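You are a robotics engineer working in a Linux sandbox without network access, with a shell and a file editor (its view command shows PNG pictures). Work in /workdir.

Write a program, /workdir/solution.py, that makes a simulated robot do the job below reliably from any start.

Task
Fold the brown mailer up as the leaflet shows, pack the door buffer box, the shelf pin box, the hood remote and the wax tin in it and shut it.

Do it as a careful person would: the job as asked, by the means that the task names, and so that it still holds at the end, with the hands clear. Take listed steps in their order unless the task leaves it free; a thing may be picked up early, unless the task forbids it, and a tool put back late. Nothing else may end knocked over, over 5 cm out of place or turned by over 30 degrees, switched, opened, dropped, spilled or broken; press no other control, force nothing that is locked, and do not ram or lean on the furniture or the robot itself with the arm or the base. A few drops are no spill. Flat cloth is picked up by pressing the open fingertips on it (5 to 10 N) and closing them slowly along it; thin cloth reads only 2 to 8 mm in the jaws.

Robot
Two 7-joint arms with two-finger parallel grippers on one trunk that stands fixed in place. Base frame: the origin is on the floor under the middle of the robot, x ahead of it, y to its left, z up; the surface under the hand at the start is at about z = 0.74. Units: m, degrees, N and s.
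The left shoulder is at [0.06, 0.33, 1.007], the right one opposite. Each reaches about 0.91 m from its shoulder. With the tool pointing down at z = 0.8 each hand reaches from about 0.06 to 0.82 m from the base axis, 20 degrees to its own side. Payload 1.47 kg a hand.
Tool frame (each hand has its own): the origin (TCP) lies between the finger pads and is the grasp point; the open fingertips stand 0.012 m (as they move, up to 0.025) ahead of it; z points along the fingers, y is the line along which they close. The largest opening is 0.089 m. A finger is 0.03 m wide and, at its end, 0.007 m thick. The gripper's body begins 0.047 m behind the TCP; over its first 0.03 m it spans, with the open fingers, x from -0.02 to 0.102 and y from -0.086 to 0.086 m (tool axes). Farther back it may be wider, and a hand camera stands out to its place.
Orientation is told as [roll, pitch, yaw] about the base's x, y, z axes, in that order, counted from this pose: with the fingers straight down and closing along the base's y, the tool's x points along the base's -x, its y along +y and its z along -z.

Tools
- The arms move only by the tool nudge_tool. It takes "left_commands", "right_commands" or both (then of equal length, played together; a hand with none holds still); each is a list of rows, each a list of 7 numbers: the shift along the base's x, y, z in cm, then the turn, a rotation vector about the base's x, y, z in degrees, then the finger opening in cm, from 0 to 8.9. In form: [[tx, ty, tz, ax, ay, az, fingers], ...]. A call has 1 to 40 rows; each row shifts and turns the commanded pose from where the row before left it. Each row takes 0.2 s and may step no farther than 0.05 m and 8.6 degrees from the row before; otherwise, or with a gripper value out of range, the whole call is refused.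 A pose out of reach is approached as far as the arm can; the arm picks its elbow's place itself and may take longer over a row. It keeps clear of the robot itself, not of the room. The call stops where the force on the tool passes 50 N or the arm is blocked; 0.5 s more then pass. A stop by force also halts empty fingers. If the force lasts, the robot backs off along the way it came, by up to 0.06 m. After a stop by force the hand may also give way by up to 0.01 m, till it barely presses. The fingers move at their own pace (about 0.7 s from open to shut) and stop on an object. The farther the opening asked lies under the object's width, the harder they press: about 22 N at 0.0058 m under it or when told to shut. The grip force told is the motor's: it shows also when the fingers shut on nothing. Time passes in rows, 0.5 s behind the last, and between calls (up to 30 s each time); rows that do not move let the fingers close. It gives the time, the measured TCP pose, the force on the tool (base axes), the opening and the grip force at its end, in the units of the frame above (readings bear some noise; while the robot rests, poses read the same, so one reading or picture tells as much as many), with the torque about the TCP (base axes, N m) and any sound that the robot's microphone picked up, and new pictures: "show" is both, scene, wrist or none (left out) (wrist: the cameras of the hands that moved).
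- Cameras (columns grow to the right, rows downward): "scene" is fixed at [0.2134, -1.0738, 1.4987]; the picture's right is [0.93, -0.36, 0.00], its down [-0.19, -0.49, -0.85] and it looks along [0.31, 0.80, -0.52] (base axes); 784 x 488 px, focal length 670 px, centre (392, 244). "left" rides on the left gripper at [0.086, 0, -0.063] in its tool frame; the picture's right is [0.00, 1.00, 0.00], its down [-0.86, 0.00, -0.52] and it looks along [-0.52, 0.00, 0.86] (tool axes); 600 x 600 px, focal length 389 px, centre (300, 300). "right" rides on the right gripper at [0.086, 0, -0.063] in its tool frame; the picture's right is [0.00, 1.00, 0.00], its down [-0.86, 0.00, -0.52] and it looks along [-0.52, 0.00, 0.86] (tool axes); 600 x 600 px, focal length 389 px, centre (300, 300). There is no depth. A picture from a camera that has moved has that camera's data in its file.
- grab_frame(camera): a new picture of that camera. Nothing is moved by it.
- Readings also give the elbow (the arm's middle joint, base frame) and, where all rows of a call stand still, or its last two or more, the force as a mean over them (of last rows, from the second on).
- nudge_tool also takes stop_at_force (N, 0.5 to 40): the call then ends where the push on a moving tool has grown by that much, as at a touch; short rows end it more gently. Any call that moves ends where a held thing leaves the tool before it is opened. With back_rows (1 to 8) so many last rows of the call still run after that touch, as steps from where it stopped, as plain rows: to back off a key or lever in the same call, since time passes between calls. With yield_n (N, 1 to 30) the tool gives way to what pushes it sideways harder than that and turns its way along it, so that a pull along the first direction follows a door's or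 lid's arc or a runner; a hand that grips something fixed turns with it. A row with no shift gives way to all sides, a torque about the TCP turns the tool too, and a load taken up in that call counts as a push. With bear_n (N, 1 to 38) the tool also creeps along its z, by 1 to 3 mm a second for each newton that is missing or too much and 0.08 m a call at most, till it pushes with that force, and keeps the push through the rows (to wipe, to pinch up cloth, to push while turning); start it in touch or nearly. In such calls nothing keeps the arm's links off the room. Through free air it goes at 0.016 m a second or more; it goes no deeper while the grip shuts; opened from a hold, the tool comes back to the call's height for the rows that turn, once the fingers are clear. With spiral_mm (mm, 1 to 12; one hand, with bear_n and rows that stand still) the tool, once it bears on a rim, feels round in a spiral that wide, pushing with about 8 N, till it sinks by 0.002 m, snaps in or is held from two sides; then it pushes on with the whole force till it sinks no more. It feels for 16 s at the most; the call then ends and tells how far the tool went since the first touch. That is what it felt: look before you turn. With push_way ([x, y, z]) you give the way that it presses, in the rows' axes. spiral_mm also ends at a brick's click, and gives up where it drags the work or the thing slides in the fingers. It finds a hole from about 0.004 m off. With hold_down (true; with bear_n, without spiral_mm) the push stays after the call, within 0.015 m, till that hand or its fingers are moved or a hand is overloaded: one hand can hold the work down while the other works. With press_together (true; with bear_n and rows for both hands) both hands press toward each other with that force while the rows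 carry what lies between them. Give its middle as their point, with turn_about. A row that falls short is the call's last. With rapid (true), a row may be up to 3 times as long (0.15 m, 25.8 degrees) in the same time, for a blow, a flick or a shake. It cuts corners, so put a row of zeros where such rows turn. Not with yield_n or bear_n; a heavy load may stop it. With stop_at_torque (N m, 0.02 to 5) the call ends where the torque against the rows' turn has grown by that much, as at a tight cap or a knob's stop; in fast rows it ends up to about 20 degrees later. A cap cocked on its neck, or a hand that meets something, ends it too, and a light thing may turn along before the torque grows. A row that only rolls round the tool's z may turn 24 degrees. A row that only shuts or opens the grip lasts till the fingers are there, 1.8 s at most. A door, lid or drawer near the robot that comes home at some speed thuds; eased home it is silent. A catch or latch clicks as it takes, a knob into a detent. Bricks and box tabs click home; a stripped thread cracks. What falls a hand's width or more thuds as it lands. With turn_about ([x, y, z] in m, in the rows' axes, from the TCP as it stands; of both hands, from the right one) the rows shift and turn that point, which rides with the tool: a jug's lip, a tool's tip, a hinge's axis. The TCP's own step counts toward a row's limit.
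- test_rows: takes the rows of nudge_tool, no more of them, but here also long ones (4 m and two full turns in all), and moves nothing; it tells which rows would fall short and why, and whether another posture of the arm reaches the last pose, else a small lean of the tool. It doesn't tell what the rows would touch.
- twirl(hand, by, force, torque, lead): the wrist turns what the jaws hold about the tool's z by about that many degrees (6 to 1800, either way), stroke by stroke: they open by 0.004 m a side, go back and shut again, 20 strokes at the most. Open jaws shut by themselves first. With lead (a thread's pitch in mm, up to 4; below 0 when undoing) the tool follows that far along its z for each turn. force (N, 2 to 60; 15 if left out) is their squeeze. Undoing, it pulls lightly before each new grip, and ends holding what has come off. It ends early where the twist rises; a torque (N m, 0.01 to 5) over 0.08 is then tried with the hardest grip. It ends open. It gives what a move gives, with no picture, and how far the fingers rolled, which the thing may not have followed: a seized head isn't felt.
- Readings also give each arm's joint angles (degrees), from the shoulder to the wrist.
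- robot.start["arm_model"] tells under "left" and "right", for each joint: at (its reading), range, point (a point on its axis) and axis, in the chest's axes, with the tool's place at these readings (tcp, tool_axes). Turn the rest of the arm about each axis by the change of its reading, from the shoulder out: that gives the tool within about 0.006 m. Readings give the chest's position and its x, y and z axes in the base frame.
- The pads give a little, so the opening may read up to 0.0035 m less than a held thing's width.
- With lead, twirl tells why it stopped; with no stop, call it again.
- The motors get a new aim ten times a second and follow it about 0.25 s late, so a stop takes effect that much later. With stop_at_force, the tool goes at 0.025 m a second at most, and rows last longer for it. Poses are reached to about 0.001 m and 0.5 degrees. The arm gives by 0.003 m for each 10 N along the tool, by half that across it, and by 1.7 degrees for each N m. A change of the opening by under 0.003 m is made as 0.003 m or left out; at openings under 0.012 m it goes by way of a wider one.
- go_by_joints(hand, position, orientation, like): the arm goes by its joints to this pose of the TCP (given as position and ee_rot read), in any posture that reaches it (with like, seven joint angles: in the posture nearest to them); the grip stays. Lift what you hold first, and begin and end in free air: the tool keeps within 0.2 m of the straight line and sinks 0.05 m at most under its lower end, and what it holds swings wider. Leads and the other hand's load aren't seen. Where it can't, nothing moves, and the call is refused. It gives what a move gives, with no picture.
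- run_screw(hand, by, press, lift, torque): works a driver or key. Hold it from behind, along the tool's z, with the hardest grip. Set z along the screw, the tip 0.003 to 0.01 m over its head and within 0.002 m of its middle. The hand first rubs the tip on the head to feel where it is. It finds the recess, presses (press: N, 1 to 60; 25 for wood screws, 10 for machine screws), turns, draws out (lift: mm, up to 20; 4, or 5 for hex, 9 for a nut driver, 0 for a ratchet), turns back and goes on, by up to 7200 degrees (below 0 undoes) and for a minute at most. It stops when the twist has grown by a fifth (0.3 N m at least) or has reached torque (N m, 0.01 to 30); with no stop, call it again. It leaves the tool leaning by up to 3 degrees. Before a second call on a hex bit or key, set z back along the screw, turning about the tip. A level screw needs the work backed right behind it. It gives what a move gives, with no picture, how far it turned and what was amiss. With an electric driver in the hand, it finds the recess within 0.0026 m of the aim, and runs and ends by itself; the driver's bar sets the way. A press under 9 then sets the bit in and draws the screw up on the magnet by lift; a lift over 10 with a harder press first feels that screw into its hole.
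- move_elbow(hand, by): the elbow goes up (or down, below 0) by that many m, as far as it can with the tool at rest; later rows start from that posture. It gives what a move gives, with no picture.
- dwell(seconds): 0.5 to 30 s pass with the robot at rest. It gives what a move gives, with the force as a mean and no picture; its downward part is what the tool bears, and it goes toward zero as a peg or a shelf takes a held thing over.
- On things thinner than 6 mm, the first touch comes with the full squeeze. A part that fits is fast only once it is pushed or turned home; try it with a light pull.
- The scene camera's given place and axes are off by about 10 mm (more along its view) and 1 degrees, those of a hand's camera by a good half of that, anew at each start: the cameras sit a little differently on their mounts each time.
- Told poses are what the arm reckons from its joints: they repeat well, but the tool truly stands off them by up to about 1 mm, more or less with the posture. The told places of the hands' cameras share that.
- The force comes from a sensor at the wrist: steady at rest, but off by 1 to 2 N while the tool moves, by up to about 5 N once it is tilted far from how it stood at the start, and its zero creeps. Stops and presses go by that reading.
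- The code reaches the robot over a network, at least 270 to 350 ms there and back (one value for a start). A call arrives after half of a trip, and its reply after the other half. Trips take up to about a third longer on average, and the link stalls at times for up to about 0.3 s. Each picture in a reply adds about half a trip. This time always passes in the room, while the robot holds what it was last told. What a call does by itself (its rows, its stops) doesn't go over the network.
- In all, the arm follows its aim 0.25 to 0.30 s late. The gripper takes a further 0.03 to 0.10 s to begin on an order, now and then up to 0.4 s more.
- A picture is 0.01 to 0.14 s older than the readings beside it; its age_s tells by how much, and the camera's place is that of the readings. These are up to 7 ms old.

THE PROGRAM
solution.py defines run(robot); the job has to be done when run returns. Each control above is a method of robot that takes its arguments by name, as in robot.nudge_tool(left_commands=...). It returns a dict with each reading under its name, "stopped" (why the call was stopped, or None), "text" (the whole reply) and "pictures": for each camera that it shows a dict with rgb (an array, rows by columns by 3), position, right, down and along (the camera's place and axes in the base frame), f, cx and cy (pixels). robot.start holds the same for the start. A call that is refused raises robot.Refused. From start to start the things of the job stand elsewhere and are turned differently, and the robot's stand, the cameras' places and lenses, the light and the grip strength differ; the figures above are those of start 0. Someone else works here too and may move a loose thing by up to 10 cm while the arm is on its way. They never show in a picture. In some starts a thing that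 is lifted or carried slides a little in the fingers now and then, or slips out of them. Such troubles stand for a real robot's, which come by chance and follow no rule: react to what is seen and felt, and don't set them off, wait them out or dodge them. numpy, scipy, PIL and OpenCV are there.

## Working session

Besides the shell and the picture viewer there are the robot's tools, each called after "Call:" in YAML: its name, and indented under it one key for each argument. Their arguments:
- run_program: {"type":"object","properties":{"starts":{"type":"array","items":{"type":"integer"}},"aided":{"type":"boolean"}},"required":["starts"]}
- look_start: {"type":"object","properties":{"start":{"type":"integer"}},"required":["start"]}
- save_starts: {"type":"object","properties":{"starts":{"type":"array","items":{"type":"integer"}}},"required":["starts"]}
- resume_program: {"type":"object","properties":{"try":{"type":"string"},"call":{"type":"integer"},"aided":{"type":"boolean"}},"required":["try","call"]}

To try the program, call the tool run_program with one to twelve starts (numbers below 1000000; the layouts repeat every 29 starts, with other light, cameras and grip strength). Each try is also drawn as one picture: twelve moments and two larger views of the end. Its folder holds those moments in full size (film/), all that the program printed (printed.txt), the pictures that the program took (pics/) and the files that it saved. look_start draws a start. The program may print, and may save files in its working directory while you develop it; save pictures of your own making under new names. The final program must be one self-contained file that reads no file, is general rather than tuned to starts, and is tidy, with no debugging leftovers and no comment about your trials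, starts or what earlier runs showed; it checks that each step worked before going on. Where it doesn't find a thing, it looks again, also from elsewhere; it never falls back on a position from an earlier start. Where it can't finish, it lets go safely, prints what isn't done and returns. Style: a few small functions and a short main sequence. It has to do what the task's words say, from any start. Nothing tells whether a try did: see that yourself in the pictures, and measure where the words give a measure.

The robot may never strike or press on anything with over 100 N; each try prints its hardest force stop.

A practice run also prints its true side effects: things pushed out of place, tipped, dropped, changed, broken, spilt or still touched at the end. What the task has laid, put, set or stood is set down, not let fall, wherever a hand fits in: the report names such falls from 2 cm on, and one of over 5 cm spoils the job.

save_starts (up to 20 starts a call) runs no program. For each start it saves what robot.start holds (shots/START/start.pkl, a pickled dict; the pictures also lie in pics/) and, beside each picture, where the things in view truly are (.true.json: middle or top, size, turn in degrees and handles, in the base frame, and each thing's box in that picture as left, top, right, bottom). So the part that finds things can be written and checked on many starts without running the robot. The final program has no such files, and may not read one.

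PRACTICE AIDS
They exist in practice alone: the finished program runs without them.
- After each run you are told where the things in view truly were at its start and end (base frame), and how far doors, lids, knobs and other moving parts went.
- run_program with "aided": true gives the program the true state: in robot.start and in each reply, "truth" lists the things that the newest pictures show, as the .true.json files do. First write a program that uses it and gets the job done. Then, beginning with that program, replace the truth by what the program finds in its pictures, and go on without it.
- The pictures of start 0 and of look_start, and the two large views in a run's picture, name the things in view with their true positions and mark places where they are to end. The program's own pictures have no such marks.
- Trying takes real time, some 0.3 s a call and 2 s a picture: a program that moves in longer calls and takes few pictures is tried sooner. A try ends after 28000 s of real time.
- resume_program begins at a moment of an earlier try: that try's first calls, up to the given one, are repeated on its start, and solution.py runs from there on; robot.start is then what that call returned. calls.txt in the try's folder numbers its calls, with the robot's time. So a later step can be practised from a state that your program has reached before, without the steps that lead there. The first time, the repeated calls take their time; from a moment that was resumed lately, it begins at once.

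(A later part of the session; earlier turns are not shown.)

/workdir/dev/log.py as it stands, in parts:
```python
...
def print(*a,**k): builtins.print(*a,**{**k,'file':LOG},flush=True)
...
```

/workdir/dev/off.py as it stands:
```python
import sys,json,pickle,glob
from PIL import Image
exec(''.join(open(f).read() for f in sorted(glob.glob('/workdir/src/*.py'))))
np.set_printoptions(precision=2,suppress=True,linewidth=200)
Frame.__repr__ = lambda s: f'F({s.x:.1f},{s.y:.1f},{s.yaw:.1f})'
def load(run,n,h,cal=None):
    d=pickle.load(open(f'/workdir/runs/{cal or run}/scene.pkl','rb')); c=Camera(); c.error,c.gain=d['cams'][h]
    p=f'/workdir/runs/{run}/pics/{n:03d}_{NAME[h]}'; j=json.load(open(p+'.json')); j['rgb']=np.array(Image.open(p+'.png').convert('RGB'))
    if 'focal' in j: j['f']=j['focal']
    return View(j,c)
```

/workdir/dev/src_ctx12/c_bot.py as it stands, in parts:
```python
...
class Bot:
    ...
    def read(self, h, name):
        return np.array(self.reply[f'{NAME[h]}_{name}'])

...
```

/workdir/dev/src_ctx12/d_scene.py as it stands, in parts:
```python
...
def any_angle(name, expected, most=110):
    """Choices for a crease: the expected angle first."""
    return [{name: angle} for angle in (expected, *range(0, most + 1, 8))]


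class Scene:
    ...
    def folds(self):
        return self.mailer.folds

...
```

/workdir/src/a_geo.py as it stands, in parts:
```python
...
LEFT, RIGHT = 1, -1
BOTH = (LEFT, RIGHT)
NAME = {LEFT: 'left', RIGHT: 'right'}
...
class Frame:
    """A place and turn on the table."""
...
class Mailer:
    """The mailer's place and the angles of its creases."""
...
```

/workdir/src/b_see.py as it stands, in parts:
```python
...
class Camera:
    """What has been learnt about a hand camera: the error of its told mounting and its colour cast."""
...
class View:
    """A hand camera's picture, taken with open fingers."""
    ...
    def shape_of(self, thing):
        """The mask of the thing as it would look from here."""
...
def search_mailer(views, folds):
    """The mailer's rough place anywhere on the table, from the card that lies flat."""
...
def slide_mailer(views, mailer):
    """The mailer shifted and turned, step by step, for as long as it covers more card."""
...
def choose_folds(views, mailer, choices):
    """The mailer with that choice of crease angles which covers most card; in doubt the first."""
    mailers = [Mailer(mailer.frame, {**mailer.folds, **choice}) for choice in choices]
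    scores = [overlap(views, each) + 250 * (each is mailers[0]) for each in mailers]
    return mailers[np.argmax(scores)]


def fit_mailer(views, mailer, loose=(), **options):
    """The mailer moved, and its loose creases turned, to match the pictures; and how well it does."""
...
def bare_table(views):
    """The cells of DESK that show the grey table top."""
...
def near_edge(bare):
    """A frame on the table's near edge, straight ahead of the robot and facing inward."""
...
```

```bash
cd /workdir; cat src/b_see.py; cat dev/log.py dev/e.py dev/x.py dev/mk2.sh
```

```text
# ---------------------------------------------------------------- seeing

FINGERS_IN_VIEW = np.array([[(0, 430), (90, 372), (165, 372), (165, 475), (95, 600), (0, 600)],
                            [(600, 430), (510, 372), (435, 372), (435, 475), (505, 600), (600, 600)]])
BODY_IN_VIEW = 552  # from this row on


class Camera:
    """What has been learnt about a hand camera: the error of its told mounting and its colour cast."""

    def __init__(self):
        self.error = np.zeros(7)
        self.gain = None


class View:
    """A hand camera's picture, taken with open fingers."""

    def __init__(self, picture, camera):
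        self.camera = camera
        self.place = np.array(picture['position']) * 1000
        self.axes = np.array([picture['right'], picture['down'], picture['along']], float)
        self.focal, self.centre = picture['f'], vec(picture['cx'], picture['cy']) - 0.5
        self.clear = np.ones(picture['rgb'].shape[:2], np.uint8)
        cv2.fillPoly(self.clear, FINGERS_IN_VIEW, 0)
        self.clear[BODY_IN_VIEW:] = 0
        rgb = cv2.GaussianBlur(picture['rgb'].astype('f4'), (0, 0), 0.8)
        if camera.gain is None:
            camera.gain = self.grey_balance(rgb)
        rgb = rgb * camera.gain + 13
        self.brown = (rgb[..., 0] - rgb[..., 2]) / rgb.sum(2)
        self.card = np.float32(self.clear * np.where(self.brown > CARD_TINT, 1, -1))
        self.colours = np.log(rgb / np.median(rgb[self.clear > 0]))
        self.trust = np.minimum(cv2.distanceTransform(np.pad(self.clear, 1), cv2.DIST_L2, 3)[1:-1, 1:-1], 30) ** 2

    def grey_balance(self, rgb):
        """Channel gains that make the table grey."""
        grid = np.mgrid[480:800:8, -450:450:8].reshape(2, -1).T
        at = self.project(BASE.world(np.c_[grid, 0 * grid[:, 0]]))
        colours = sample(rgb, at[sample(self.clear, at) > 0]) + 1
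        colours = colours[colours.sum(1) > 0.5 * np.median(colours.sum(1))]
        warmth = (colours[:, 0] - colours[:, 2]) / colours.sum(1)
        grey = np.median(colours[warmth < np.percentile(warmth, 10) + 0.06], 0)
        return (grey.mean() / grey).astype('f4')

    def project(self, points, error=None):
        error = self.camera.error if error is None else error
        p = (points - self.place) @ self.axes.T - error[:3]
        p = p @ Rotation.from_rotvec(error[3:6], degrees=True).as_matrix()
        return self.centre + self.focal * (1 + error[6] / 100) * p[..., :2] / np.maximum(p[..., 2:], 10)

    def shape_of(self, thing):
        """The mask of the thing as it would look from here."""
        mask = np.zeros_like(self.clear)
        for slab, axes, origin in thing.parts():
            faces = np.rint(self.project(slab.corners @ axes.T + origin) * 16).astype('i4')
            sides = np.stack([faces[0], faces[1], np.roll(faces[1], 1, 0), np.roll(faces[0], 1, 0)], 1)
            for polygon in (*faces, *sides):
                cv2.fillPoly(mask, [polygon], 1, shift=4)
        return mask

    def from_above(self, image, chart, z):
        """The image redrawn on the chart, for what lies at this height."""
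        return sample(image, self.project(chart.points + UP * z))

    def weight(self, chart, z):
        """How well each cell of the chart is seen."""
        return self.from_above(self.trust, chart, z) * (300 / np.linalg.norm(chart.points - self.place, axis=2)) ** 4


def sample(image, at):
    """The image's values at these (column, row) places; 0 outside of it."""
    shape = at.shape[:-1]
    grid = at.reshape(-1, shape[-1] if len(shape) > 1 else 1, 2).astype('f4')
    return cv2.remap(image, grid, None, cv2.INTER_LINEAR).reshape(shape + image.shape[2:])


class Chart:
    """A raster on the table with x along its columns and y along its rows."""

    def __init__(self, low, high, step):
        self.low, self.step = vec(*low), step
        y, x = np.mgrid[low[1]:high[1]:step, low[0]:high[0]:step]
        self.points = BASE.world(np.dstack([x, y, 0 * x]))

    def cells(self, points):
        return (np.asarray(points)[..., :2] - self.low) / self.step

    def footprint(self, thing):
        mask = np.zeros(self.points.shape[:2], np.uint8)
        for slab, axes, origin in thing.parts():
            cv2.fillPoly(mask, [np.rint(self.cells(slab.corners[0] @ axes.T + origin)).astype('i4')], 1)
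        return mask


def around(frame, radius, step):
    return Chart((frame.x - radius, frame.y - radius), (frame.x + radius + 1, frame.y + radius + 1), step)


DESK = Chart((200, -760), (1040, 760), 3)
CARD_TINT = 0.115
SHADED_TABLE = vec(-0.2, -0.2, -0.2)
SHADED_CARD = vec(-0.4, -0.65, -0.95)
HUES = np.float32([(0.3, 0.3, 0.3), (1, 0, -1), (-0.7, 1.4, -0.7)]).T


def rim_points(thing):
    """The points on the thing's rims, and the normals of the two surfaces that meet at each."""
    return [np.vstack(each) for each in zip(*[
        (slab.points @ axes.T + origin, slab.outward @ axes.T, slab.faces @ axes.T)
        for slab, axes, origin in thing.parts()])]


def find_rim(view, thing, reach):
    """Where the picture shows the thing's outline, within `reach` pixels of where it is expected:
    the rim points' numbers, their normals, the places found along those, and the share found."""
    points, outward, faces = rim_points(thing)
    at, sight = view.project(points), view.place - points
    along = view.project(points + np.cross(faces, outward)) - at
    normal = along[:, ::-1] * (1, -1) / (np.linalg.norm(along, axis=1)[:, None] + 1e-9)
    mask = view.shape_of(thing)
    covered = lambda d: sample(mask, at + d * normal) > 0
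    normal[covered(2.5)] *= -1
    keep = np.sum(outward * sight, 1) * np.sum(faces * sight, 1) < 0
    keep &= ~covered(2) & ~covered(4) & ~covered(0.6 * reach) & covered(-3)
    for d in (-reach - 3, 0, reach + 3):
        keep &= sample(view.clear, at + d * normal) > 0
    index = np.flatnonzero(keep)
    if not len(index):
        return index, normal[index], np.zeros(0), 0
    offsets = np.arange(-reach - 2.5, reach + 2.6, 0.5)
    line = sample(view.brown, at[index, None] + offsets[:, None] * normal[index, None])
    step = (line[:, :-10] + line[:, 2:-8] + line[:, 4:-6] - line[:, 6:-4] - line[:, 8:-2] - line[:, 10:]) / 3
    a, b, c = step[:, :-2], step[:, 1:-1], step[:, 2:]
    peaks = b * (b >= a) * (b >= c) * (b > 0.045) * np.exp(-0.5 * (offsets[6:-6] / reach) ** 2)
    places = offsets[6:-6] + 0.25 * (a - c) / np.minimum(a - 2 * b + c, -1e-9)
    found, good = places[np.arange(len(index)), peaks.argmax(1)], peaks.max(1) > 0
    index = index[good]
    return index, normal[index], np.sum(at[index] * normal[index], 1) + found[good], len(good)


def fit(views, make, start, spread, reaches=(20, 12, 7, 4, 3), calibrate=False):
    """Adjust the numbers from which `make` builds a thing till its outline matches the pictures,
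    and with `calibrate` the cameras' errors too. Gives the numbers and the share of the outline seen."""
    cameras = list(dict.fromkeys(view.camera for view in views)) if calibrate else []
    count = len(start)
    x = np.concatenate([start] + [camera.error for camera in cameras])
    prior = np.concatenate([start] + [np.zeros(7)] * len(cameras))
    spread = np.concatenate([spread] + [(5, 5, 5, 0.6, 0.6, 0.6, 1)] * len(cameras))

    def misses(x, rims):
        errors = {camera: x[count + 7 * i:][:7] for i, camera in enumerate(cameras)}
        points = rim_points(make(x[:count]))[0]
        return np.concatenate([np.sum(view.project(points[index], errors.get(view.camera)) * normal, 1) - found
                               for view, (index, normal, found, _) in zip(views, rims)])

    for reach in reaches:
        rims = [find_rim(view, make(x[:count]), reach) for view in views]
        miss = misses(x, rims)
        slope = np.array([(misses(x + 0.01 * d, rims) - miss) / 0.01 for d in np.eye(len(x))]).T
        change = np.zeros(len(x))
        for scale in (reach / 2, reach / 3, reach / 4, reach / 4):
            weighted = slope.T / (1 + ((miss + slope @ change) / scale) ** 2) ** 2 / 9
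            change = -np.linalg.solve(weighted @ slope + np.diag(spread ** -2.0),
                                      weighted @ miss + (x - prior) / spread ** 2)
        x = x + change
        for i, camera in enumerate(cameras):
            camera.error = x[count + 7 * i:][:7]
    return x[:count], np.sum(abs(misses(x, rims)) < 2) / max(sum(rim[3] for rim in rims), 1)


def search_mailer(views, folds):
    """The mailer's rough place anywhere on the table, from the card that lies flat."""
    votes = sum(view.from_above(view.card, DESK, 3) for view in views).clip(-1, 1)
    stamp = around(BASE, 321, DESK.step)
    votes = np.pad(votes, len(stamp.points) // 2)
    best = -np.inf, None
    for yaw in range(-180, 180, 4):
        inside = stamp.footprint(Mailer(Frame(0, 0, yaw), folds)).astype('f4')
        score = cv2.matchTemplate(votes, 2 * inside - cv2.dilate(inside, np.ones((15, 15))), cv2.TM_CCORR)
        if score.max() > best[0]:
            best = score.max(), Frame(*DESK.points[np.unravel_index(score.argmax(), score.shape)][:2], yaw)
    return Mailer(best[1], folds)


def overlap(views, mailer):
    """How many more of the pixels that the mailer would cover are card than are not."""
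    return sum(np.sum(view.card[view.shape_of(mailer) > 0]) for view in views)


def slide_mailer(views, mailer):
    """The mailer shifted and turned, step by step, for as long as it covers more card."""
    score = overlap(views, mailer)
    for size in (32, 16, 8, 4):
        better = True
        while better:
            better = False
            for x, y, yaw in np.vstack([np.eye(3), -np.eye(3)]) * (size, size, size / 3):
                moved = Mailer(Frame(mailer.frame.x + x, mailer.frame.y + y, mailer.frame.yaw + yaw), mailer.folds)
                if (gained := overlap(views, moved)) > score + 50:
                    mailer, score, better = moved, gained, True
    return mailer


def choose_folds(views, mailer, choices):
    """The mailer with that choice of crease angles which covers most card; in doubt the first."""
    mailers = [Mailer(mailer.frame, {**mailer.folds, **choice}) for choice in choices]
    scores = [overlap(views, each) + 250 * (each is mailers[0]) for each in mailers]
    return mailers[np.argmax(scores)]


def fit_mailer(views, mailer, loose=(), **options):
    """The mailer moved, and its loose creases turned, to match the pictures; and how well it does."""
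    def make(x):
        return Mailer(Frame(*x[:3]), {**mailer.folds, **dict(zip(loose, x[3:]))})

    f = mailer.frame
    x, seen = fit(views, make, [f.x, f.y, f.yaw] + [mailer.folds[name] for name in loose],
                  [30, 30, 10] + [10] * len(loose), **options)
    return make(x), seen


def bare_table(views):
    """The cells of DESK that show the grey table top."""
    votes = 0
    for view in views:
        seen = view.from_above(view.clear, DESK, 0) > 0
        colours = view.from_above(view.colours, DESK, 0)
        grey, light = seen & (np.ptp(colours, axis=2) < 0.15), colours.mean(2)
        votes = votes + 2 * (grey & (light > np.percentile(light[grey], 85) - 0.95)) - 1 * seen
    bare = cv2.morphologyEx(np.uint8(votes > 0), cv2.MORPH_OPEN, np.ones((3, 3)))
    _, labels, sizes, _ = cv2.connectedComponentsWithStats(bare)
    return (labels > 0) & (sizes[labels, cv2.CC_STAT_AREA] > 1000)


def near_edge(bare):
    """A frame on the table's near edge, straight ahead of the robot and facing inward."""
    rows = np.flatnonzero(bare.any(1))
    x, y = DESK.points[rows, bare[rows].argmax(1), :2].T
    lines = [(x[i] - slope * y[i], slope) for i in range(0, len(x), 4) for slope in np.arange(-0.3, 0.3, 0.005)]
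    start, slope = max(lines, key=lambda line: np.sum(abs(x - line[0] - line[1] * y) < 5))
    on = abs(x - start - slope * y) < 7
    slope, start = np.polyfit(y[on], x[on], 1)
    return Frame(start - DESK.step / 2, 0, -azimuth_of((1, slope)))


def mosaic(views, chart, z):
    """The log colours of what lies at this height, mostly from the nearest views."""
    total, weights = 0, 1e-9
    for view in views:
        weight = view.weight(chart, z)[..., None]
        total, weights = total + weight * view.from_above(view.colours, chart, z), weights + weight
    return np.float32(total / weights)


def painted(name, yaw, step, ground, slant):
    """The thing seen from above on a ground of that colour, its sides reaching as far as `slant`;
    and how far each cell lies outside of it, which is endlessly far where its look is not known."""
    def distance(patch, shift=0):
        x, y, length, width, radius, _ = patch
        out = abs(Frame(0, 0, yaw).local(points - shift)[..., :2] - (x, y)) - (length / 2, width / 2) + radius
        return np.linalg.norm(np.maximum(out, 0), axis=2) + np.minimum(out.max(2), 0) - radius

    points, patches = around(BASE, 60, step).points, KINDS[name].patches
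    outside = np.min([distance(patches[0], k * slant) for k in np.linspace(0, 1, 5)], 0)
    picture = np.zeros(points.shape) + ground
    sides = (outside + 0.5, vec(*patches[0][5]) - 0.45)
    for cells, colour in [sides] + [(distance(each), each[5]) for each in patches]:
        picture += np.clip(0.5 - cells / max(step, 2), 0, 1)[..., None] * (colour - picture)
    return np.float32(picture @ HUES), np.where(outside > -KINDS[name].known, outside, np.inf)


def edges_of(image):
    """The image's gradients, all of much the same strength, so that shadows count for little."""
    slopes = np.dstack(np.gradient(cv2.GaussianBlur(image, (0, 0), 1), axis=(0, 1)))
    return slopes / (np.linalg.norm(slopes, axis=2, keepdims=True) + 0.03)


def correlation(image, picture, mask):
    """For each cell of the image, how well what lies round it correlates with the masked picture."""
    mask = np.float32(mask / mask.sum())
    picture = picture - np.tensordot(mask, picture)
    shared = sum(cv2.filter2D(image[..., c], -1, mask * picture[..., c]) for c in range(image.shape[2]))
    varied = cv2.filter2D(np.sum(image ** 2, 2), -1, mask) - np.sum(cv2.filter2D(image, -1, mask) ** 2, 2)
    return shared / np.sqrt((abs(varied) + 0.005) * np.tensordot(mask, picture ** 2).sum())


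def matches(name, views, chart, yaws, floor, slant=0 * UP):
    """Yield the frames where the painted thing is most like the pictures, and how much."""
    image, scores = mosaic(views, chart, floor + KINDS[name].height) @ HUES, []
    edges = edges_of(image)
    for yaw in yaws:
        picture, outside = painted(name, yaw, chart.step, SHADED_CARD if floor else SHADED_TABLE, slant)
        score = correlation(image, picture, outside < 6)
        if slant.any():
            score = 0.4 * score + 0.6 * correlation(edges, edges_of(picture), outside < 3)
        scores.append(score)
    scores, turns = np.max(scores, 0), np.argmax(scores, 0)
    for _ in range(4):
        cell = np.unravel_index(scores.argmax(), scores.shape)
        yield Frame(*chart.points[cell][:2], yaws[turns[cell]]), scores[cell]
        scores[np.linalg.norm(chart.points - chart.points[cell], axis=2) < 40] = -1


def search_thing(name, views, chart, floor=0, least=0.55):
    """The thing, searched for coarsely on the chart and then finely, or None if it is not seen.
    In the chart's middle, where it is expected, a fainter match will do."""
    height, no_turn, found = KINDS[name].height, name == 'wax tin', []
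    for rough, _ in matches(name, views, chart, [0] if no_turn else np.arange(0, 360, 12), floor):
        yaws = [0] if no_turn else rough.yaw + np.add.outer((0, 180), np.arange(-12, 13, 2)).ravel()
        for view in sorted(views, key=lambda view: -view.weight(around(rough, 36, 12), floor + height).min())[:2]:
            sight = view.place - rough.origin
            found.append(next(matches(name, [view], around(rough, 64, 1), yaws, floor,
                                      sight * (1, 1, 0) * height / sight[2])))
        if max(score for _, score in found) > 0.62:
            break
    frame, score = max(found, key=lambda each: each[1])
    if np.linalg.norm(frame.origin - chart.points.mean((0, 1))) < 12:
        least = min(least, 0.45)
    return Thing(name, frame, floor) if score > least else None


# ======== dev layer
import pickle, time, traceback
np.set_printoptions(precision=1, suppress=True, linewidth=200)
Frame.__repr__ = lambda s: f'F({s.x:.1f},{s.y:.1f},{s.yaw:.1f})'
TR = {}; TRUTHS={}
import builtins
LOG=open('log.txt','w')
def print(*a,**k): builtins.print(*a,**{**k,'file':LOG},flush=True)
def resumed(bot,run):
    d=pickle.load(open(f'/workdir/runs/{run}/scene.pkl','rb')); sc=Scene.__new__(Scene); sc.bot=bot
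    for h in BOTH: bot.cameras[h].error,bot.cameras[h].gain=d['cams'][h]
    sc.edge=Frame(d['edge'][0],0,d['edge'][1]); sh=DESK.points.shape[:2]; sc.table=np.unpackbits(d['table'])[:sh[0]*sh[1]].reshape(sh)>0
    for c in ('scene','left','right'): bot.robot.grab_frame(camera=c)
    F,A=truth_mailer(); sc.mailer=Mailer(F,{k:v for k,v in A.items() if abs(v)>2}); sc.goal=work_place(sc); sc.things={}
    for n in KINDS:
        t=TR.get(n)
        if t: c=np.array(t['centre'])*1000; sc.things[n]=Thing(n,Frame(c[0],c[1],t['yaw']+90*(n in('hood remote','shelf pin box'))),3*(abs(F.local(c))[:2]<(59,95)).all())
    SC.append(sc); report(0,sc); return sc
def guarded(f):
    try: f()
    except Exception as e: print('FAILED',repr(e),[f'{f.name}:{f.lineno}' for f in traceback.extract_tb(e.__traceback__) if f.name not in ('g','<lambda>','until')]); builtins.print('FAILED')
def short(k): return (''.join(w[0] for w in k[0].split())+k[0][1]*(k[0] in('top','wing'))+'RxL'[k[1]+1]) if isinstance(k,tuple) else k[0]
def tkey(n):
    w=n.split(); s={'left':1,'right':-1}.get(w[0])
    if s is None: return w[0]
    return ({'front':'front ear','back':'back ear','outer':'outer','inner':'inner','wall':'top','lid':'wing'}[w[1]],s)
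def truth_mailer():
    T=TR
    if 'brown mailer' not in T: return None
    m=T['brown mailer']; F=Frame(m['centre'][0]*1000,m['centre'][1]*1000,wrap(m['yaw']+90))
    if 'left outer wall' in T and 'right outer wall' in T:
        d=np.array(T['left outer wall']['pivot'])-np.array(T['right outer wall']['pivot']); F=Frame(F.x,F.y,wrap(azimuth_of(d)-90))
    a={tkey(k):t['now'] for k,t in T.items() if 'now' in t}
    for k,t in T.items():
        if k.endswith(' ear') and k.split()[1] not in a:
            ax=np.array(t['axis']); ax=ax*np.sign(ax[2]+1e-9); a[k.split()[1]]=np.degrees(np.arctan2(ax[2],(F.axes.T@ax)[0]*(1 if 'back' in k else -1))) if ax[2]>.1 else 0
    return F,a
def within(n):
    import inspect
    return any(f.function==n for f in inspect.stack(0)[:9])
class Spy:
    def __init__(s,r): s.r=r; s.start=r.start; s.Refused=r.Refused; s.n=0
    def __getattr__(s,k):
        def call(**kw):
            rep=getattr(s.r,k)(**kw); s.n+=1
            if k=='grab_frame' and rep.get('truth'):
                tr=rep['truth']; tr=tr['things'] if isinstance(tr,dict) else tr
                TR.update({t['name'].replace('brown mailer ',''):t for t in tr})
                TRUTHS[s.n]=(kw['camera'],tr,list(rep['pictures'][kw['camera']]['position'])); pickle.dump(TRUTHS,open('truths.pkl','wb'))
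            for l in rep['text'].split('\n'):
                if k!='grab_frame' and not within('let_up') and l and not l.startswith(('t:','left_','right_','chest','pictures')) and 'joints allow' not in l and 'changed by as much' not in l and not ('stop_at_force' in kw and 'grown' in l) and not l.startswith(QUIET): print(f'  >{s.n}',l[:150])
            if k!='grab_frame': trace(s.n,k,kw,rep)
            return rep
        return call
TRACE=open('trace.txt','w'); SC=[]
def trace(n,k,kw,rep):
    import inspect
    F=SC[0].frame if SC else BASE; b=Bot.__new__(Bot); b.reply=rep
    names=[f.function for f in inspect.stack(0)[2:9] if f.function not in ('move','move_both','shift','g','<lambda>','until','do_job','f','with_room','guarded','run','<module>')][:2]
    o=f'{n} t{rep["t"]:.0f} '+'<'.join(names)+' '+(rep['stopped'] or '')[:12]
    for h in BOTH:
        mv=NAME[h]+'_commands' in kw or kw.get('hand')==NAME[h]
        if mv or np.linalg.norm(b.force(h))>2: o+=f" |{NAME[h][0].upper() if mv else NAME[h][0]} {F.local(b.tip(h))} F{F.axes.T@b.force(h)} w{b.pose(h).width:.0f}"+(f" q{b.read(h,'joint angles').round().astype(int)}" if mv else '')
    tr=rep.get('truth')
    if tr:
        tr=tr['things'] if isinstance(tr,dict) else tr; keepTR=dict(TR); TR.clear(); TR.update({t['name'].replace('brown mailer ',''):t for t in tr})
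        t=truth_mailer(); TR.clear(); TR.update(keepTR)
        if t: o+=f' T{F.local(t[0].origin)[:2]} {wrap(t[0].yaw-F.yaw):.1f} '+' '.join(f'{short(k)}={v:.0f}' for k,v in t[1].items() if abs(v)>2)
    TRACE.write(' '.join(o.split()).replace('[ ','[').replace(' ]',']')+'\n'); TRACE.flush()
QUIET=('hardest press','stops so far')
NOISE='let_up'
def hook(owner,name,after=None,before=None):
    f=getattr(owner,name) if owner else globals()[name]
    def g(*a,**k):
        if before: before(*a)
        r=f(*a,**k)
        if after: after(r,*a)
        return r
    setattr(owner,name,g) if owner else globals().__setitem__(name,g)
def report(seen,sc,*a):
    t=truth_mailer(); f=sc.frame
    if t:
        F,A=t; o=f'err{vec(f.x-F.x,f.y-F.y,wrap(f.yaw-F.yaw))} '+' '.join(f"{short(k)}={v:.0f}/{A.get(k,-99):.0f}" for k,v in sc.folds.items() if abs(v)>.5 or abs(A.get(k,0))>2)
    else: o=' '.join(f"{short(k)}={v:.0f}" for k,v in sc.folds.items() if abs(v)>.5)
    print(f'#{sc.bot.robot.n} {f} {seen or 0:.2f} {o}')
def keep(sc):
    pickle.dump(dict(cams={h:(c.error,c.gain) for h,c in sc.bot.cameras.items()},edge=(sc.edge.x,sc.edge.yaw),table=np.packbits(sc.table)),open('scene.pkl','wb'))
hook(Scene,'check',report,lambda *a:[TR.pop(k) for k in list(TR) if k not in KINDS])
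hook(Scene,'__init__',lambda r,sc,b:(SC.append(sc),report(0,sc),print('edge',sc.edge),keep(sc)))
def thing_seen(r,name,views,chart,*a):
    t=TR.get(name)
    if r is None: print('  not seen',name,t and t['centre'])
    elif t:
        e=vec(r.frame.x-t['centre'][0]*1000,r.frame.y-t['centre'][1]*1000,wrap(2*(r.frame.yaw-t['yaw']-90*(name in('hood remote','shelf pin box'))))/2*(name!='wax tin'))
        if abs(e).max()>3.5: print('  thing off',name,r.frame,e,len(views))
hook(None,'search_thing',thing_seen)
def is_short(r,b,h):
    if r and not within('let_up'): print(f'  SHORT {b.robot.n}',NAME[h],b.pose(h).at-b.aim[h].at,turn_of(b.pose(h).axes@b.aim[h].axes.T),b.force(h),b.read(h,'joint angles').round())
hook(Bot,'fell_short',is_short)
hook(None,'free_spot',lambda r,sc,h,t,z:print(f'#{sc.bot.robot.n} aside',t.name,t.frame,r[:2]))
def rep(bot,F,tag='',hands=BOTH,q=False):
    print(f'  {bot.robot.n}',tag,*[f"|{NAME[h][0]} {F.local(bot.tip(h))} F{F.axes.T@bot.force(h)} w{bot.pose(h).width:.0f}"+(f" q{bot.read(h,'joint angles').round().astype(int)}" if q else '') for h in hands])
for _n in ('drag','fold_front','lift_back','fold_back','fold_ears','fold_side','stand_lid_up','carry_in','put_right','pull_out','fold_wing','crease_tuck','shut_lid'):
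    hook(None,_n,None,lambda b,sc,*a,_n=_n:print(f'== {b.robot.n} {_n}',*[x for x in a if not isinstance(x,Thing)],f't={b.reply.get("t",0):.0f}'))
hook(None,'pry',lambda r,b,*a:r or print('  pry failed',b.robot.n))
hook(None,'fit_mailer',lambda r,v,m,l=(),*a:list(l)==['front','back'] and len(v)==1 and print('  walls',*['%.0f/%.0f'%(r[0].folds[k],truth_mailer()[1].get(k,-99)) for k in l],SC[0].frame.local(r[0].frame.origin)[:2]))
hook(None,'iron_top',lambda r,b,*a:r or print('  iron failed'))
hook(None,'roll_in',lambda r,b,*a:print('  roll_in',r))
hook(None,'lower',lambda r,b,*a:abs(r)>2.5 and print('  lowered',round(r,1)))
def box_seen(r,b,sc,h,name,*a):
    r=sc.things[name]; t=TR.get(name); print('  in box',name,r.floor,sc.frame.local(r.frame.origin)[:2],t and (sc.frame.local(np.array(t['centre'])*1000),t['yaw'],t['tilt']))
hook(None,'find_packed',box_seen)
def boxed(sc):
    sc.mailer.folds.update({'front':90,'back':90,**{(n,s):89 for n in ('front ear','back ear','outer','top','inner') for s in BOTH}}); return sc
hook(None,'check_lid',lambda r,b,sc:report(0,sc))
def do_job(bot,scene):
    for what,done,action,tries in the_steps(bot,scene): until(done,action,what,tries)
hook(None,'draw_apart',None,lambda b,sc,h,t:print(f'== {b.robot.n} draw_apart',t.name,t.frame))
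def run(robot):
    bot=Bot(Spy(robot))
    def f():
        do_job(bot,Scene(bot)); builtins.print('DONE')
    guarded(f)
def now(bot,tag,F):
    tr=bot.reply.get('truth'); tr=tr['things'] if isinstance(tr,dict) else tr; keepTR=dict(TR); TR.clear(); TR.update({t['name'].replace('brown mailer ',''):t for t in tr})
    t=truth_mailer(); TR.clear(); TR.update(keepTR); A=t[1]
    print(f'  X {bot.robot.n} {tag:14s} f={A.get("front",-9):.1f} b={A.get("back",-9):.1f} lid={A.get("lid",-9):.0f} ears {A.get(("front ear",1),-9):.0f} {A.get(("back ear",1),-9):.0f} tip{t[0].local(bot.tip(LEFT))} w{bot.pose(LEFT).width:.1f} F{F.axes.T@bot.force(LEFT)}')
def tilted(pose,F,a):
    tip=pose.at+pose.axes[:,2]*tip_length(pose.width); R=rot(F.axes[:,1],a)
    return Pose(tip+R@(pose.at-tip),R@pose.axes,pose.width)
_dp=drawing_pose
def stand_walls_up(bot, scene, h):
    global drawing_pose
    draw_ears(bot, scene.frame, h, (44, 54, 2), (44, 84, 3))
    mailer,_,_=see_walls(bot,h,scene.mailer); F=mailer.frame
    def draw(shift,tilt=0,st=((33, 66, 3), (38, 88, 4.5), (43, 92, 4.5))):
        global drawing_pose
        drawing_pose=lambda *a:tilted(_dp(*a),F,tilt)
        draw_ears(bot, Frame(*F.world((shift, 0, 0))[:2], F.yaw), h, *st); drawing_pose=_dp
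        now(bot,f'draw {shift} {tilt} {st[-1]}',F)
    def ease(tag,du,dz,dw,da,n=3):
        for _ in range(n):
            p=tilted(bot.aim[h].shifted(F.axes@(du,0,dz)),F,da); bot.move(h,p.opened(p.width+dw),step=1.5); now(bot,tag,F)
    now(bot,'first',F)
    draw(-0.5); ease('z',0,1,0,0)
    draw(-0.5); ease('u-',-1.5,0,0,0)
    draw(-0.5); ease('u+',1.5,0,0,0)
    draw(-0.5); ease('tilt+',0,0.3,0,2.5)
    draw(-0.5); ease('front out',-1.5,0,3,0)
    draw(3); draw(-4)
    draw(0,5); draw(0,-5)
    for sh in (-0.5,2):
        draw(sh,0,((33, 66, 3), (38, 86, 4))); see_walls(bot,h,mailer)
        draw(sh,0,((33, 66, 3), (43, 86, 4.5)))
    raise Failed('experiment')
def run(robot):
    bot=Bot(Spy(robot))
    def f():
        do_job(bot,Scene(bot)); builtins.print('DONE')
    guarded(f)
#!/bin/bash
cd /workdir; cat src/*.py "$@" > solution.py; python3 -c "import ast;ast.parse(open('solution.py').read())"
```

```bash
cd /workdir; ls runs | tail -30; ls runs/099_717* | head -30; ls runs/099_717*/film; ls runs/099_717*/pics | tail -40; tail -100 runs/099_717*/calls.txt | cut -c1-200
```

```text
096_start706
096_start710
097_start642
097_start669
097_start686
097_start705
098_start669
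098_start686
098_start688
098_start689
098_start690
098_start691
098_start692
098_start693
098_start701
098_start705
098_start706
098_start710
099_start712
099_start713
099_start714
099_start715
099_start716
099_start717
099_start718
099_start719
099_start720
099_start721
099_start722
099_start723ls: cannot access 'runs/099_717*': No such file or directory
ls: cannot access 'runs/099_717*/film': No such file or directory
ls: cannot access 'runs/099_717*/pics': No such file or directory
tail: cannot open 'runs/099_717*/calls.txt' for reading: No such file or directory
```

```bash
cd /workdir; d=runs/099_start717; ls $d; ls $d/film; ls $d/pics | tail -44 | tr '\n' ' '; echo; tail -110 $d/calls.txt | cut -c1-170
```

```text
calls.txt
film
film.png
pics
printed.txt
solution.py
00_0s.png
01_50s.png
02_102s.png
03_147s.png
04_213s.png
05_335s.png
06_462s.png
07_723s.png
08_847s.png
09_997s.png
10_1235s.png
11_1416s.png
440_left.json 440_left.png 443_left.json 443_left.png 444_right.json 444_right.png 446_left.json 446_left.png 448_left.json 448_left.png 461_left.json 461_left.png 464_left.json 464_left.png 465_right.json 465_right.png 483_left.json 483_left.png 484_right.json 484_right.png 501_left.json 501_left.png 502_right.json 502_right.png 518_left.json 518_left.png 519_right.json 519_right.png 535_left.json 535_left.png 536_right.json 536_right.png 556_left.json 556_left.png 557_right.json 557_right.png 578_left.json 578_left.png 579_right.json 579_right.png 600_left.json 600_left.png 601_right.json 601_right.png 
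434 1118.9 s nudge_tool
435 1121.8 s nudge_tool
436 1126.2 s nudge_tool
437 1134.6 s nudge_tool
438 1135.8 s nudge_tool
439 1138.6 s nudge_tool
440 1140.0 s nudge_tool
441 1141.8 s nudge_tool
442 1143.8 s nudge_tool
443 1152.2 s nudge_tool
444 1156.0 s go_by_joints
445 1156.3 s grab_frame
446 1156.8 s grab_frame
447 1166.3 s nudge_tool
448 1168.4 s nudge_tool
449 1169.4 s nudge_tool
450 1171.9 s nudge_tool
451 1173.0 s nudge_tool
452 1175.8 s nudge_tool
453 1178.7 s nudge_tool
454 1184.8 s nudge_tool
455 1188.2 s nudge_tool
456 1189.5 s nudge_tool
457 1190.8 s nudge_tool
458 1192.7 s nudge_tool
459 1201.6 s nudge_tool
460 1204.6 s go_by_joints
461 1204.9 s grab_frame
462 1205.4 s grab_frame
463 1212.7 s nudge_tool
464 1214.8 s nudge_tool
465 1216.0 s nudge_tool
466 1218.7 s nudge_tool
467 1219.8 s nudge_tool
468 1223.2 s nudge_tool
469 1226.7 s nudge_tool
470 1227.9 s nudge_tool
471 1235.2 s nudge_tool
472 1236.9 s nudge_tool
473 1239.5 s nudge_tool
474 1241.3 s nudge_tool
475 1243.2 s nudge_tool
476 1249.8 s nudge_tool
477 1250.1 s grab_frame
478 1250.6 s grab_frame
479 1254.4 s nudge_tool
480 1256.6 s nudge_tool
481 1257.7 s nudge_tool
482 1260.2 s nudge_tool
483 1261.2 s nudge_tool
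484 1264.1 s nudge_tool
485 1267.5 s nudge_tool
486 1272.2 s nudge_tool
487 1278.9 s nudge_tool
488 1282.6 s nudge_tool
489 1285.6 s nudge_tool
490 1287.5 s nudge_tool
491 1289.7 s nudge_tool
492 1292.2 s nudge_tool
493 1295.7 s nudge_tool
494 1297.2 s nudge_tool
495 1299.1 s nudge_tool
496 1303.3 s nudge_tool
497 1303.6 s grab_frame
498 1304.1 s grab_frame
499 1307.8 s nudge_tool
500 1310.7 s nudge_tool
501 1311.7 s nudge_tool
502 1314.2 s nudge_tool
503 1315.2 s nudge_tool
504 1318.1 s nudge_tool
505 1321.6 s nudge_tool
506 1325.6 s nudge_tool
507 1331.1 s nudge_tool
508 1332.2 s nudge_tool
509 1334.9 s nudge_tool
510 1338.3 s nudge_tool
511 1339.6 s nudge_tool
512 1343.0 s nudge_tool
513 1345.1 s nudge_tool
514 1347.4 s nudge_tool
515 1350.5 s nudge_tool
516 1352.2 s nudge_tool
517 1354.8 s nudge_tool
518 1358.5 s nudge_tool
519 1358.8 s grab_frame
520 1359.3 s grab_frame
521 1363.9 s nudge_tool
522 1366.1 s nudge_tool
523 1367.2 s nudge_tool
524 1368.6 s nudge_tool
525 1369.7 s nudge_tool
526 1372.6 s nudge_tool
527 1376.2 s nudge_tool
528 1380.2 s nudge_tool
529 1386.1 s nudge_tool
530 1388.7 s nudge_tool
531 1390.0 s nudge_tool
532 1393.4 s nudge_tool
533 1395.3 s nudge_tool
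534 1397.2 s nudge_tool
535 1399.7 s nudge_tool
536 1402.5 s nudge_tool
537 1404.4 s nudge_tool
538 1406.0 s nudge_tool
539 1409.5 s nudge_tool
540 1409.8 s grab_frame
541 1410.3 s grab_frame
542 1413.3 s nudge_tool
543 1415.6 s nudge_tool
```

```bash
cd /workdir; cat dev/t1.py; cat dev/mont.py dev/crop.py; d=runs/099_start717; ls $d/pics | grep png | tr '\n' ' '; cat $d/printed.txt; cat $d/pics/464_left.json
```

```text
exec(open('/workdir/dev/off.py').read())
def raw(run,n,h):
    p=f'/workdir/runs/{run}/pics/{n:03d}_{NAME[h]}'; j=json.load(open(p+'.json')); j['rgb']=np.array(Image.open(p+'.png').convert('RGB'))
    return View(j,Camera())
box={'front':90,'back':90,**{(n,s):89 for n in ('front ear','back ear','outer','top','inner') for s in BOTH}}
v=raw('099_start716',484,LEFT)
m,seen=fit_mailer([v],Mailer(Frame(492,31,1),box),reaches=(16,10,6,4,3,3)); print(m.frame,seen)
for name in KINDS:
    t=search_thing(name,[v],around(m.frame,120,3),3,0.35); print(name,t and (m.frame.local(t.frame.origin),t.frame.yaw-m.frame.yaw))
import sys
from PIL import Image, ImageDraw
# mont.py out ncols scale files...
out,n,k=sys.argv[1],int(sys.argv[2]),float(sys.argv[3]); fs=sys.argv[4:]
ims=[Image.open(f).convert('RGB') for f in fs]
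ims=[im.resize((int(im.width*k),int(im.height*k)),Image.LANCZOS) for im in ims]
W=max(i.width for i in ims);H=max(i.height for i in ims)
M=Image.new('RGB',(W*n,H*((len(ims)+n-1)//n)))
for i,im in enumerate(ims):
    ImageDraw.Draw(im).text((3,3),fs[i].split('/')[-1][:-4],fill=(255,255,0)); M.paste(im,((i%n)*W,(i//n)*H))
M.save(out)
import sys
from PIL import Image, ImageDraw
out,n=sys.argv[1],int(sys.argv[2]); fs=sys.argv[3:]; S=370
M=Image.new('RGB',(S*n,S*((len(fs)+n-1)//n)))
for i,f in enumerate(fs):
    f,*b=f.split(':'); b=tuple(map(int,b)) if b else (150,240,300)
    im=Image.open(f).convert('RGB').crop((b[0],b[1],b[0]+b[2],b[1]+b[2])).resize((S,S),Image.LANCZOS).point(lambda x:min(255,int(x*1.35)))
    ImageDraw.Draw(im).text((3,3),f.split('/')[-3][-3:]+' '+f.split('/')[-1][:-4],fill=(255,255,0)); M.paste(im,((i%n)*S,(i//n)*S))
M.save(out)
000_left.png 000_right.png 000_scene.png 007_left.png 008_right.png 011_left.png 012_right.png 014_left.png 015_right.png 019_right.png 021_right.png 033_right.png 035_right.png 039_left.png 042_left.png 054_left.png 056_left.png 072_left.png 073_right.png 085_left.png 086_right.png 104_left.png 105_right.png 139_left.png 141_right.png 156_left.png 157_right.png 177_left.png 178_right.png 198_left.png 199_right.png 235_left.png 240_left.png 241_left.png 243_left.png 245_left.png 247_left.png 275_left.png 276_right.png 334_left.png 335_right.png 337_right.png 339_right.png 349_left.png 350_right.png 352_left.png 353_right.png 355_right.png 357_right.png 367_left.png 368_right.png 371_left.png 372_right.png 374_right.png 376_right.png 392_right.png 395_left.png 396_right.png 398_right.png 400_right.png 416_right.png 419_left.png 420_right.png 422_left.png 424_left.png 440_left.png 443_left.png 444_right.png 446_left.png 448_left.png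 461_left.png 464_left.png 465_right.png 483_left.png 484_right.png 501_left.png 502_right.png 518_left.png 519_right.png 535_left.png 536_right.png 556_left.png 557_right.png 578_left.png 579_right.png 600_left.png 601_right.png Stopped: shutting the lid did not work. Not done: shutting the lid
{"position": [0.5065, 0.3338, 1.1434], "right": [1.0, 0.0003, -0.0027], "down": [0.0016, -0.8555, 0.5178], "along": [-0.0022, -0.5178, -0.8555], "f": 389.2, "cx": 300.0, "cy": 300.0, "age_s": 0.048}
```

```bash
cd /workdir; cat dev/off.py; d=runs/099_start717/pics; python3 dev/mont.py /tmp/m.png 4 0.62 $d/464_left.png $d/465_right.png $d/483_left.png $d/484_right.png $d/501_left.png $d/502_right.png $d/518_left.png $d/519_right.png $d/535_left.png $d/536_right.png $d/556_left.png $d/557_right.png
```

```text
import sys,json,pickle,glob
from PIL import Image
exec(''.join(open(f).read() for f in sorted(glob.glob('/workdir/src/*.py'))))
np.set_printoptions(precision=2,suppress=True,linewidth=200)
Frame.__repr__ = lambda s: f'F({s.x:.1f},{s.y:.1f},{s.yaw:.1f})'
def load(run,n,h,cal=None):
    d=pickle.load(open(f'/workdir/runs/{cal or run}/scene.pkl','rb')); c=Camera(); c.error,c.gain=d['cams'][h]
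    p=f'/workdir/runs/{run}/pics/{n:03d}_{NAME[h]}'; j=json.load(open(p+'.json')); j['rgb']=np.array(Image.open(p+'.png').convert('RGB'))
    if 'focal' in j: j['f']=j['focal']
    return View(j,c)
```

View /tmp/m.png

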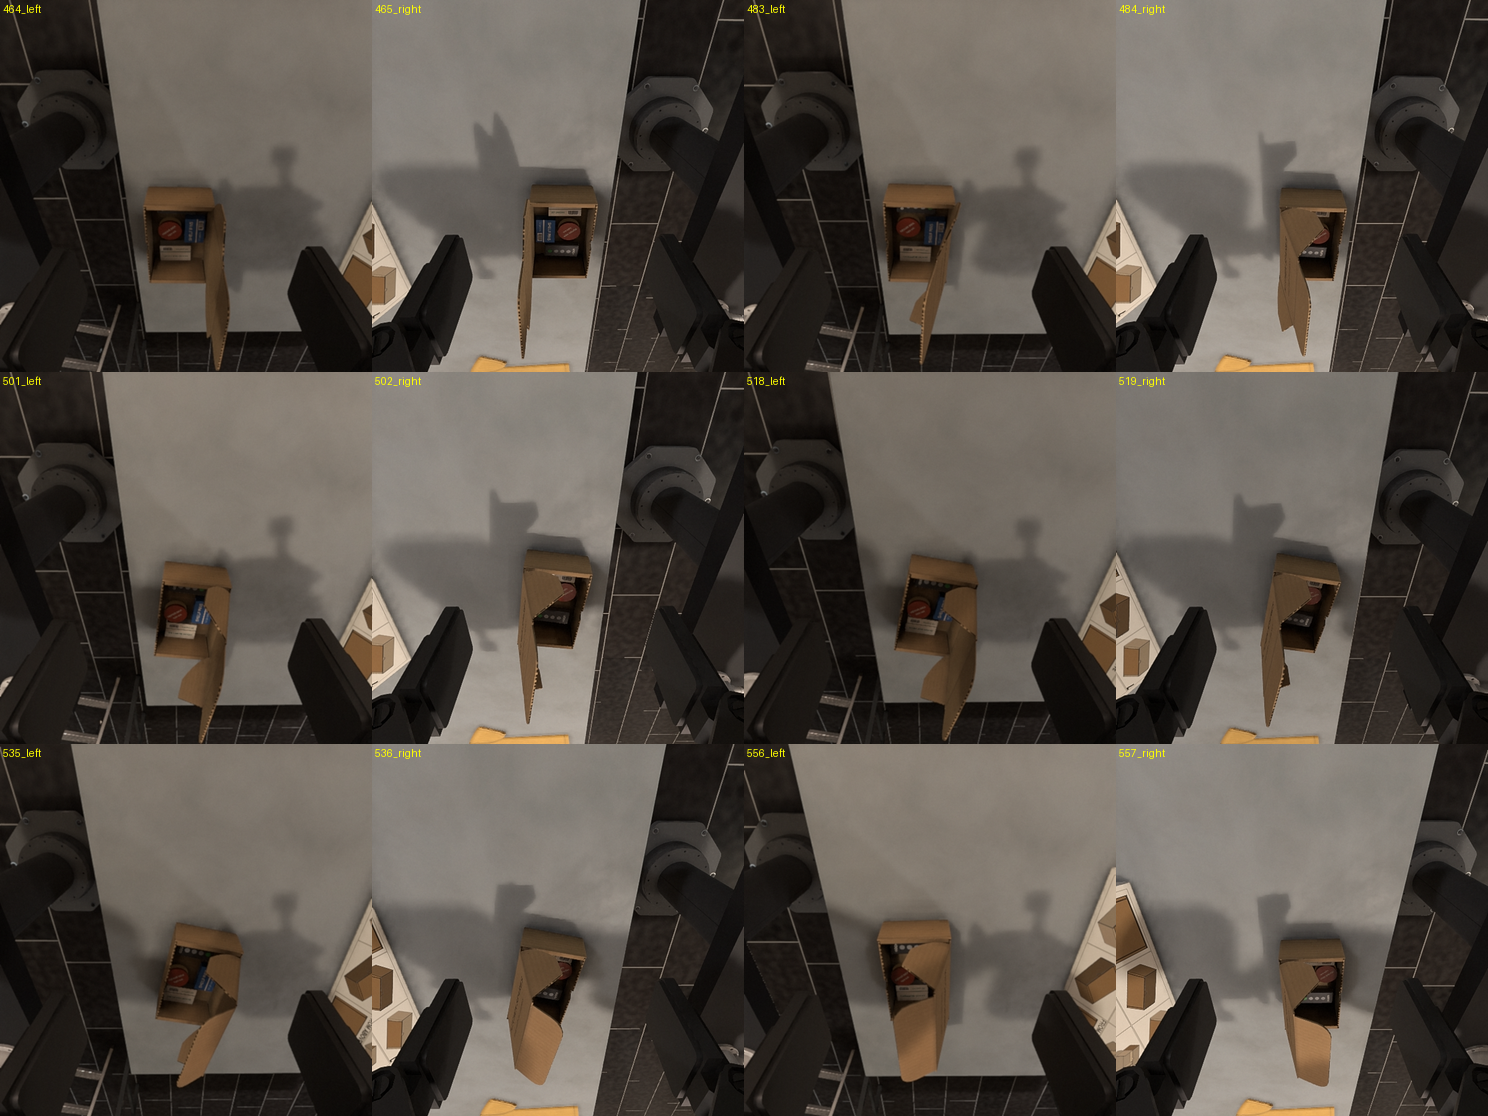

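```bash
cd /workdir; cat > dev/t2.py <<'E'
exec(open('/workdir/dev/off.py').read())
run='099_start717'
cams={h:Camera() for h in BOTH}
def raw(n,h):
    p=f'/workdir/runs/{run}/pics/{n:03d}_{NAME[h]}'; j=json.load(open(p+'.json')); j['rgb']=np.array(Image.open(p+'.png').convert('RGB'))
    v=View(j,cams[h]); v.rgb=j['rgb']; return v
views=[raw(n+(h<0),h) for n in (7,11,14) for h in BOTH]
m,seen=fit_mailer(views,search_mailer(views,{}),calibrate=True,reaches=(24,16,10,6,4,3,3)); print(m.frame,seen,[c.error for c in cams.values()])
bare=bare_table(views); edge=near_edge(bare); print(edge)
pickle.dump(dict(cams={h:(c.error,c.gain) for h,c in cams.items()},edge=(edge.x,edge.yaw),table=np.packbits(bare)),open(f'/workdir/runs/{run}/scene.pkl','wb'))
box={'front':90,'back':90,'lid':1,**{(n,s):89 for n in ('front ear','back ear','outer','top','inner') for s in BOTH}}
def lookframe(vs):
    return (vs[0].place+vs[1].place)/2
def check(mailer,views,*choices):
    mailer = Mailer(mailer.frame, {**mailer.folds, **{k: v for each in choices for k, v in each[0].items()}})
    for _ in range(3):
        for each in choices: mailer = choose_folds(views, mailer, each)
        loose = [name for name, angle in mailer.folds.items() if angle]
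        mailer, seen = fit_mailer(views, slide_mailer(views, mailer), loose)
    return mailer,seen
vs=[raw(464,LEFT),raw(465,RIGHT)]; c=lookframe(vs)
m=Mailer(Frame(c[0]-12,c[1],edge.yaw),box)
ims=[]
for n,ch in ((464,[]),(483,[any_angle(('wing',-1),86,130)]),(501,[any_angle(('wing',1),86,130)]),(518,[any_angle(('wing',1),86,130)]),(535,[any_angle('tuck',56)]),(556,[any_angle('lid', 90), [{'tuck': 90}, {'tuck': 60}]])):
    vs=[raw(n,LEFT),raw(n+1,RIGHT)]
    m,seen=check(m,vs,*ch); print(n,lookframe(vs)[:2],m.frame,round(seen,2),{k:round(v) for k,v in m.folds.items() if v})
    for v in vs:
        im=cv2.resize(np.uint8(np.clip(v.rgb*1.5,0,255)),None,fx=2,fy=2); cs,_=cv2.findContours(cv2.resize(v.shape_of(m),None,fx=2,fy=2),cv2.RETR_LIST,cv2.CHAIN_APPROX_NONE); cv2.drawContours(im,cs,-1,(0,255,0),1)
        ims.append(im[520:1200,400:820])
Image.fromarray(np.vstack([np.hstack(ims[:4]),np.hstack(ims[4:8])])).save('/tmp/m.png')
E
python3 dev/t2.py
```

```text
F(570.3,-3.8,-19.4) 0.960806916426513 [array([-1.3 , -0.58,  5.86,  0.32,  0.52,  0.05,  0.2 ]), array([-1.87,  0.48, -5.23, -0.08,  0.67,  0.16, -0.82])]
F(389.6,0.0,0.2)
464 [507.85  -7.  ] F(494.6,-7.4,-1.6) 0.98 {'front': 89, 'back': 89, 'lid': 1, ('front ear', 1): 85, ('back ear', 1): 84, ('outer', 1): 89, ('top', 1): 90, ('inner', 1): 89, ('front ear', -1): 86, ('back ear', -1): 85, ('outer', -1): 90, ('top', -1): 90, ('inner', -1): 89}
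483 [507.3  -8. ] F(487.2,1.3,-2.0) 0.66 {'front': 90, 'back': 91, 'lid': 3, ('front ear', 1): 85, ('back ear', 1): 85, ('outer', 1): 89, ('top', 1): 91, ('inner', 1): 89, ('front ear', -1): 86, ('back ear', -1): 86, ('wing', -1): 80, ('outer', -1): 90, ('top', -1): 90, ('inner', -1): 89}
501 [498.75   1.2 ] F(509.2,-10.5,-7.3) 0.97 {'front': 91, 'back': 90, 'lid': 13, ('front ear', 1): 85, ('back ear', 1): 85, ('wing', 1): 45, ('outer', 1): 90, ('top', 1): 91, ('inner', 1): 89, ('front ear', -1): 86, ('back ear', -1): 85, ('wing', -1): 60, ('outer', -1): 90, ('top', -1): 92, ('inner', -1): 89}
518 [521.05 -13.  ] F(528.4,-12.5,-11.3) 0.97 {'front': 91, 'back': 89, 'lid': 11, ('front ear', 1): 86, ('back ear', 1): 85, ('wing', 1): 73, ('outer', 1): 89, ('top', 1): 92, ('inner', 1): 89, ('front ear', -1): 86, ('back ear', -1): 85, ('wing', -1): 51, ('outer', -1): 90, ('top', -1): 93, ('inner', -1): 89}
535 [540.2 -17.4] F(564.1,-8.3,-12.3) 0.98 {'front': 92, 'back': 90, 'lid': 15, 'tuck': 40, ('front ear', 1): 87, ('back ear', 1): 86, ('wing', 1): 67, ('outer', 1): 89, ('top', 1): 92, ('inner', 1): 89, ('front ear', -1): 86, ('back ear', -1): 85, ('wing', -1): 57, ('outer', -1): 90, ('top', -1): 93, ('inner', -1): 89}
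556 [576.05 -14.15] F(554.6,11.4,1.7) 0.94 {'front': 91, 'back': 90, 'lid': 14, 'tuck': 80, ('front ear', 1): 86, ('back ear', 1): 85, ('wing', 1): 63, ('outer', 1): 85, ('top', 1): 92, ('inner', 1): 89, ('front ear', -1): 86, ('back ear', -1): 85, ('wing', -1): 55, ('outer', -1): 88, ('top', -1): 93, ('inner', -1): 89}
```

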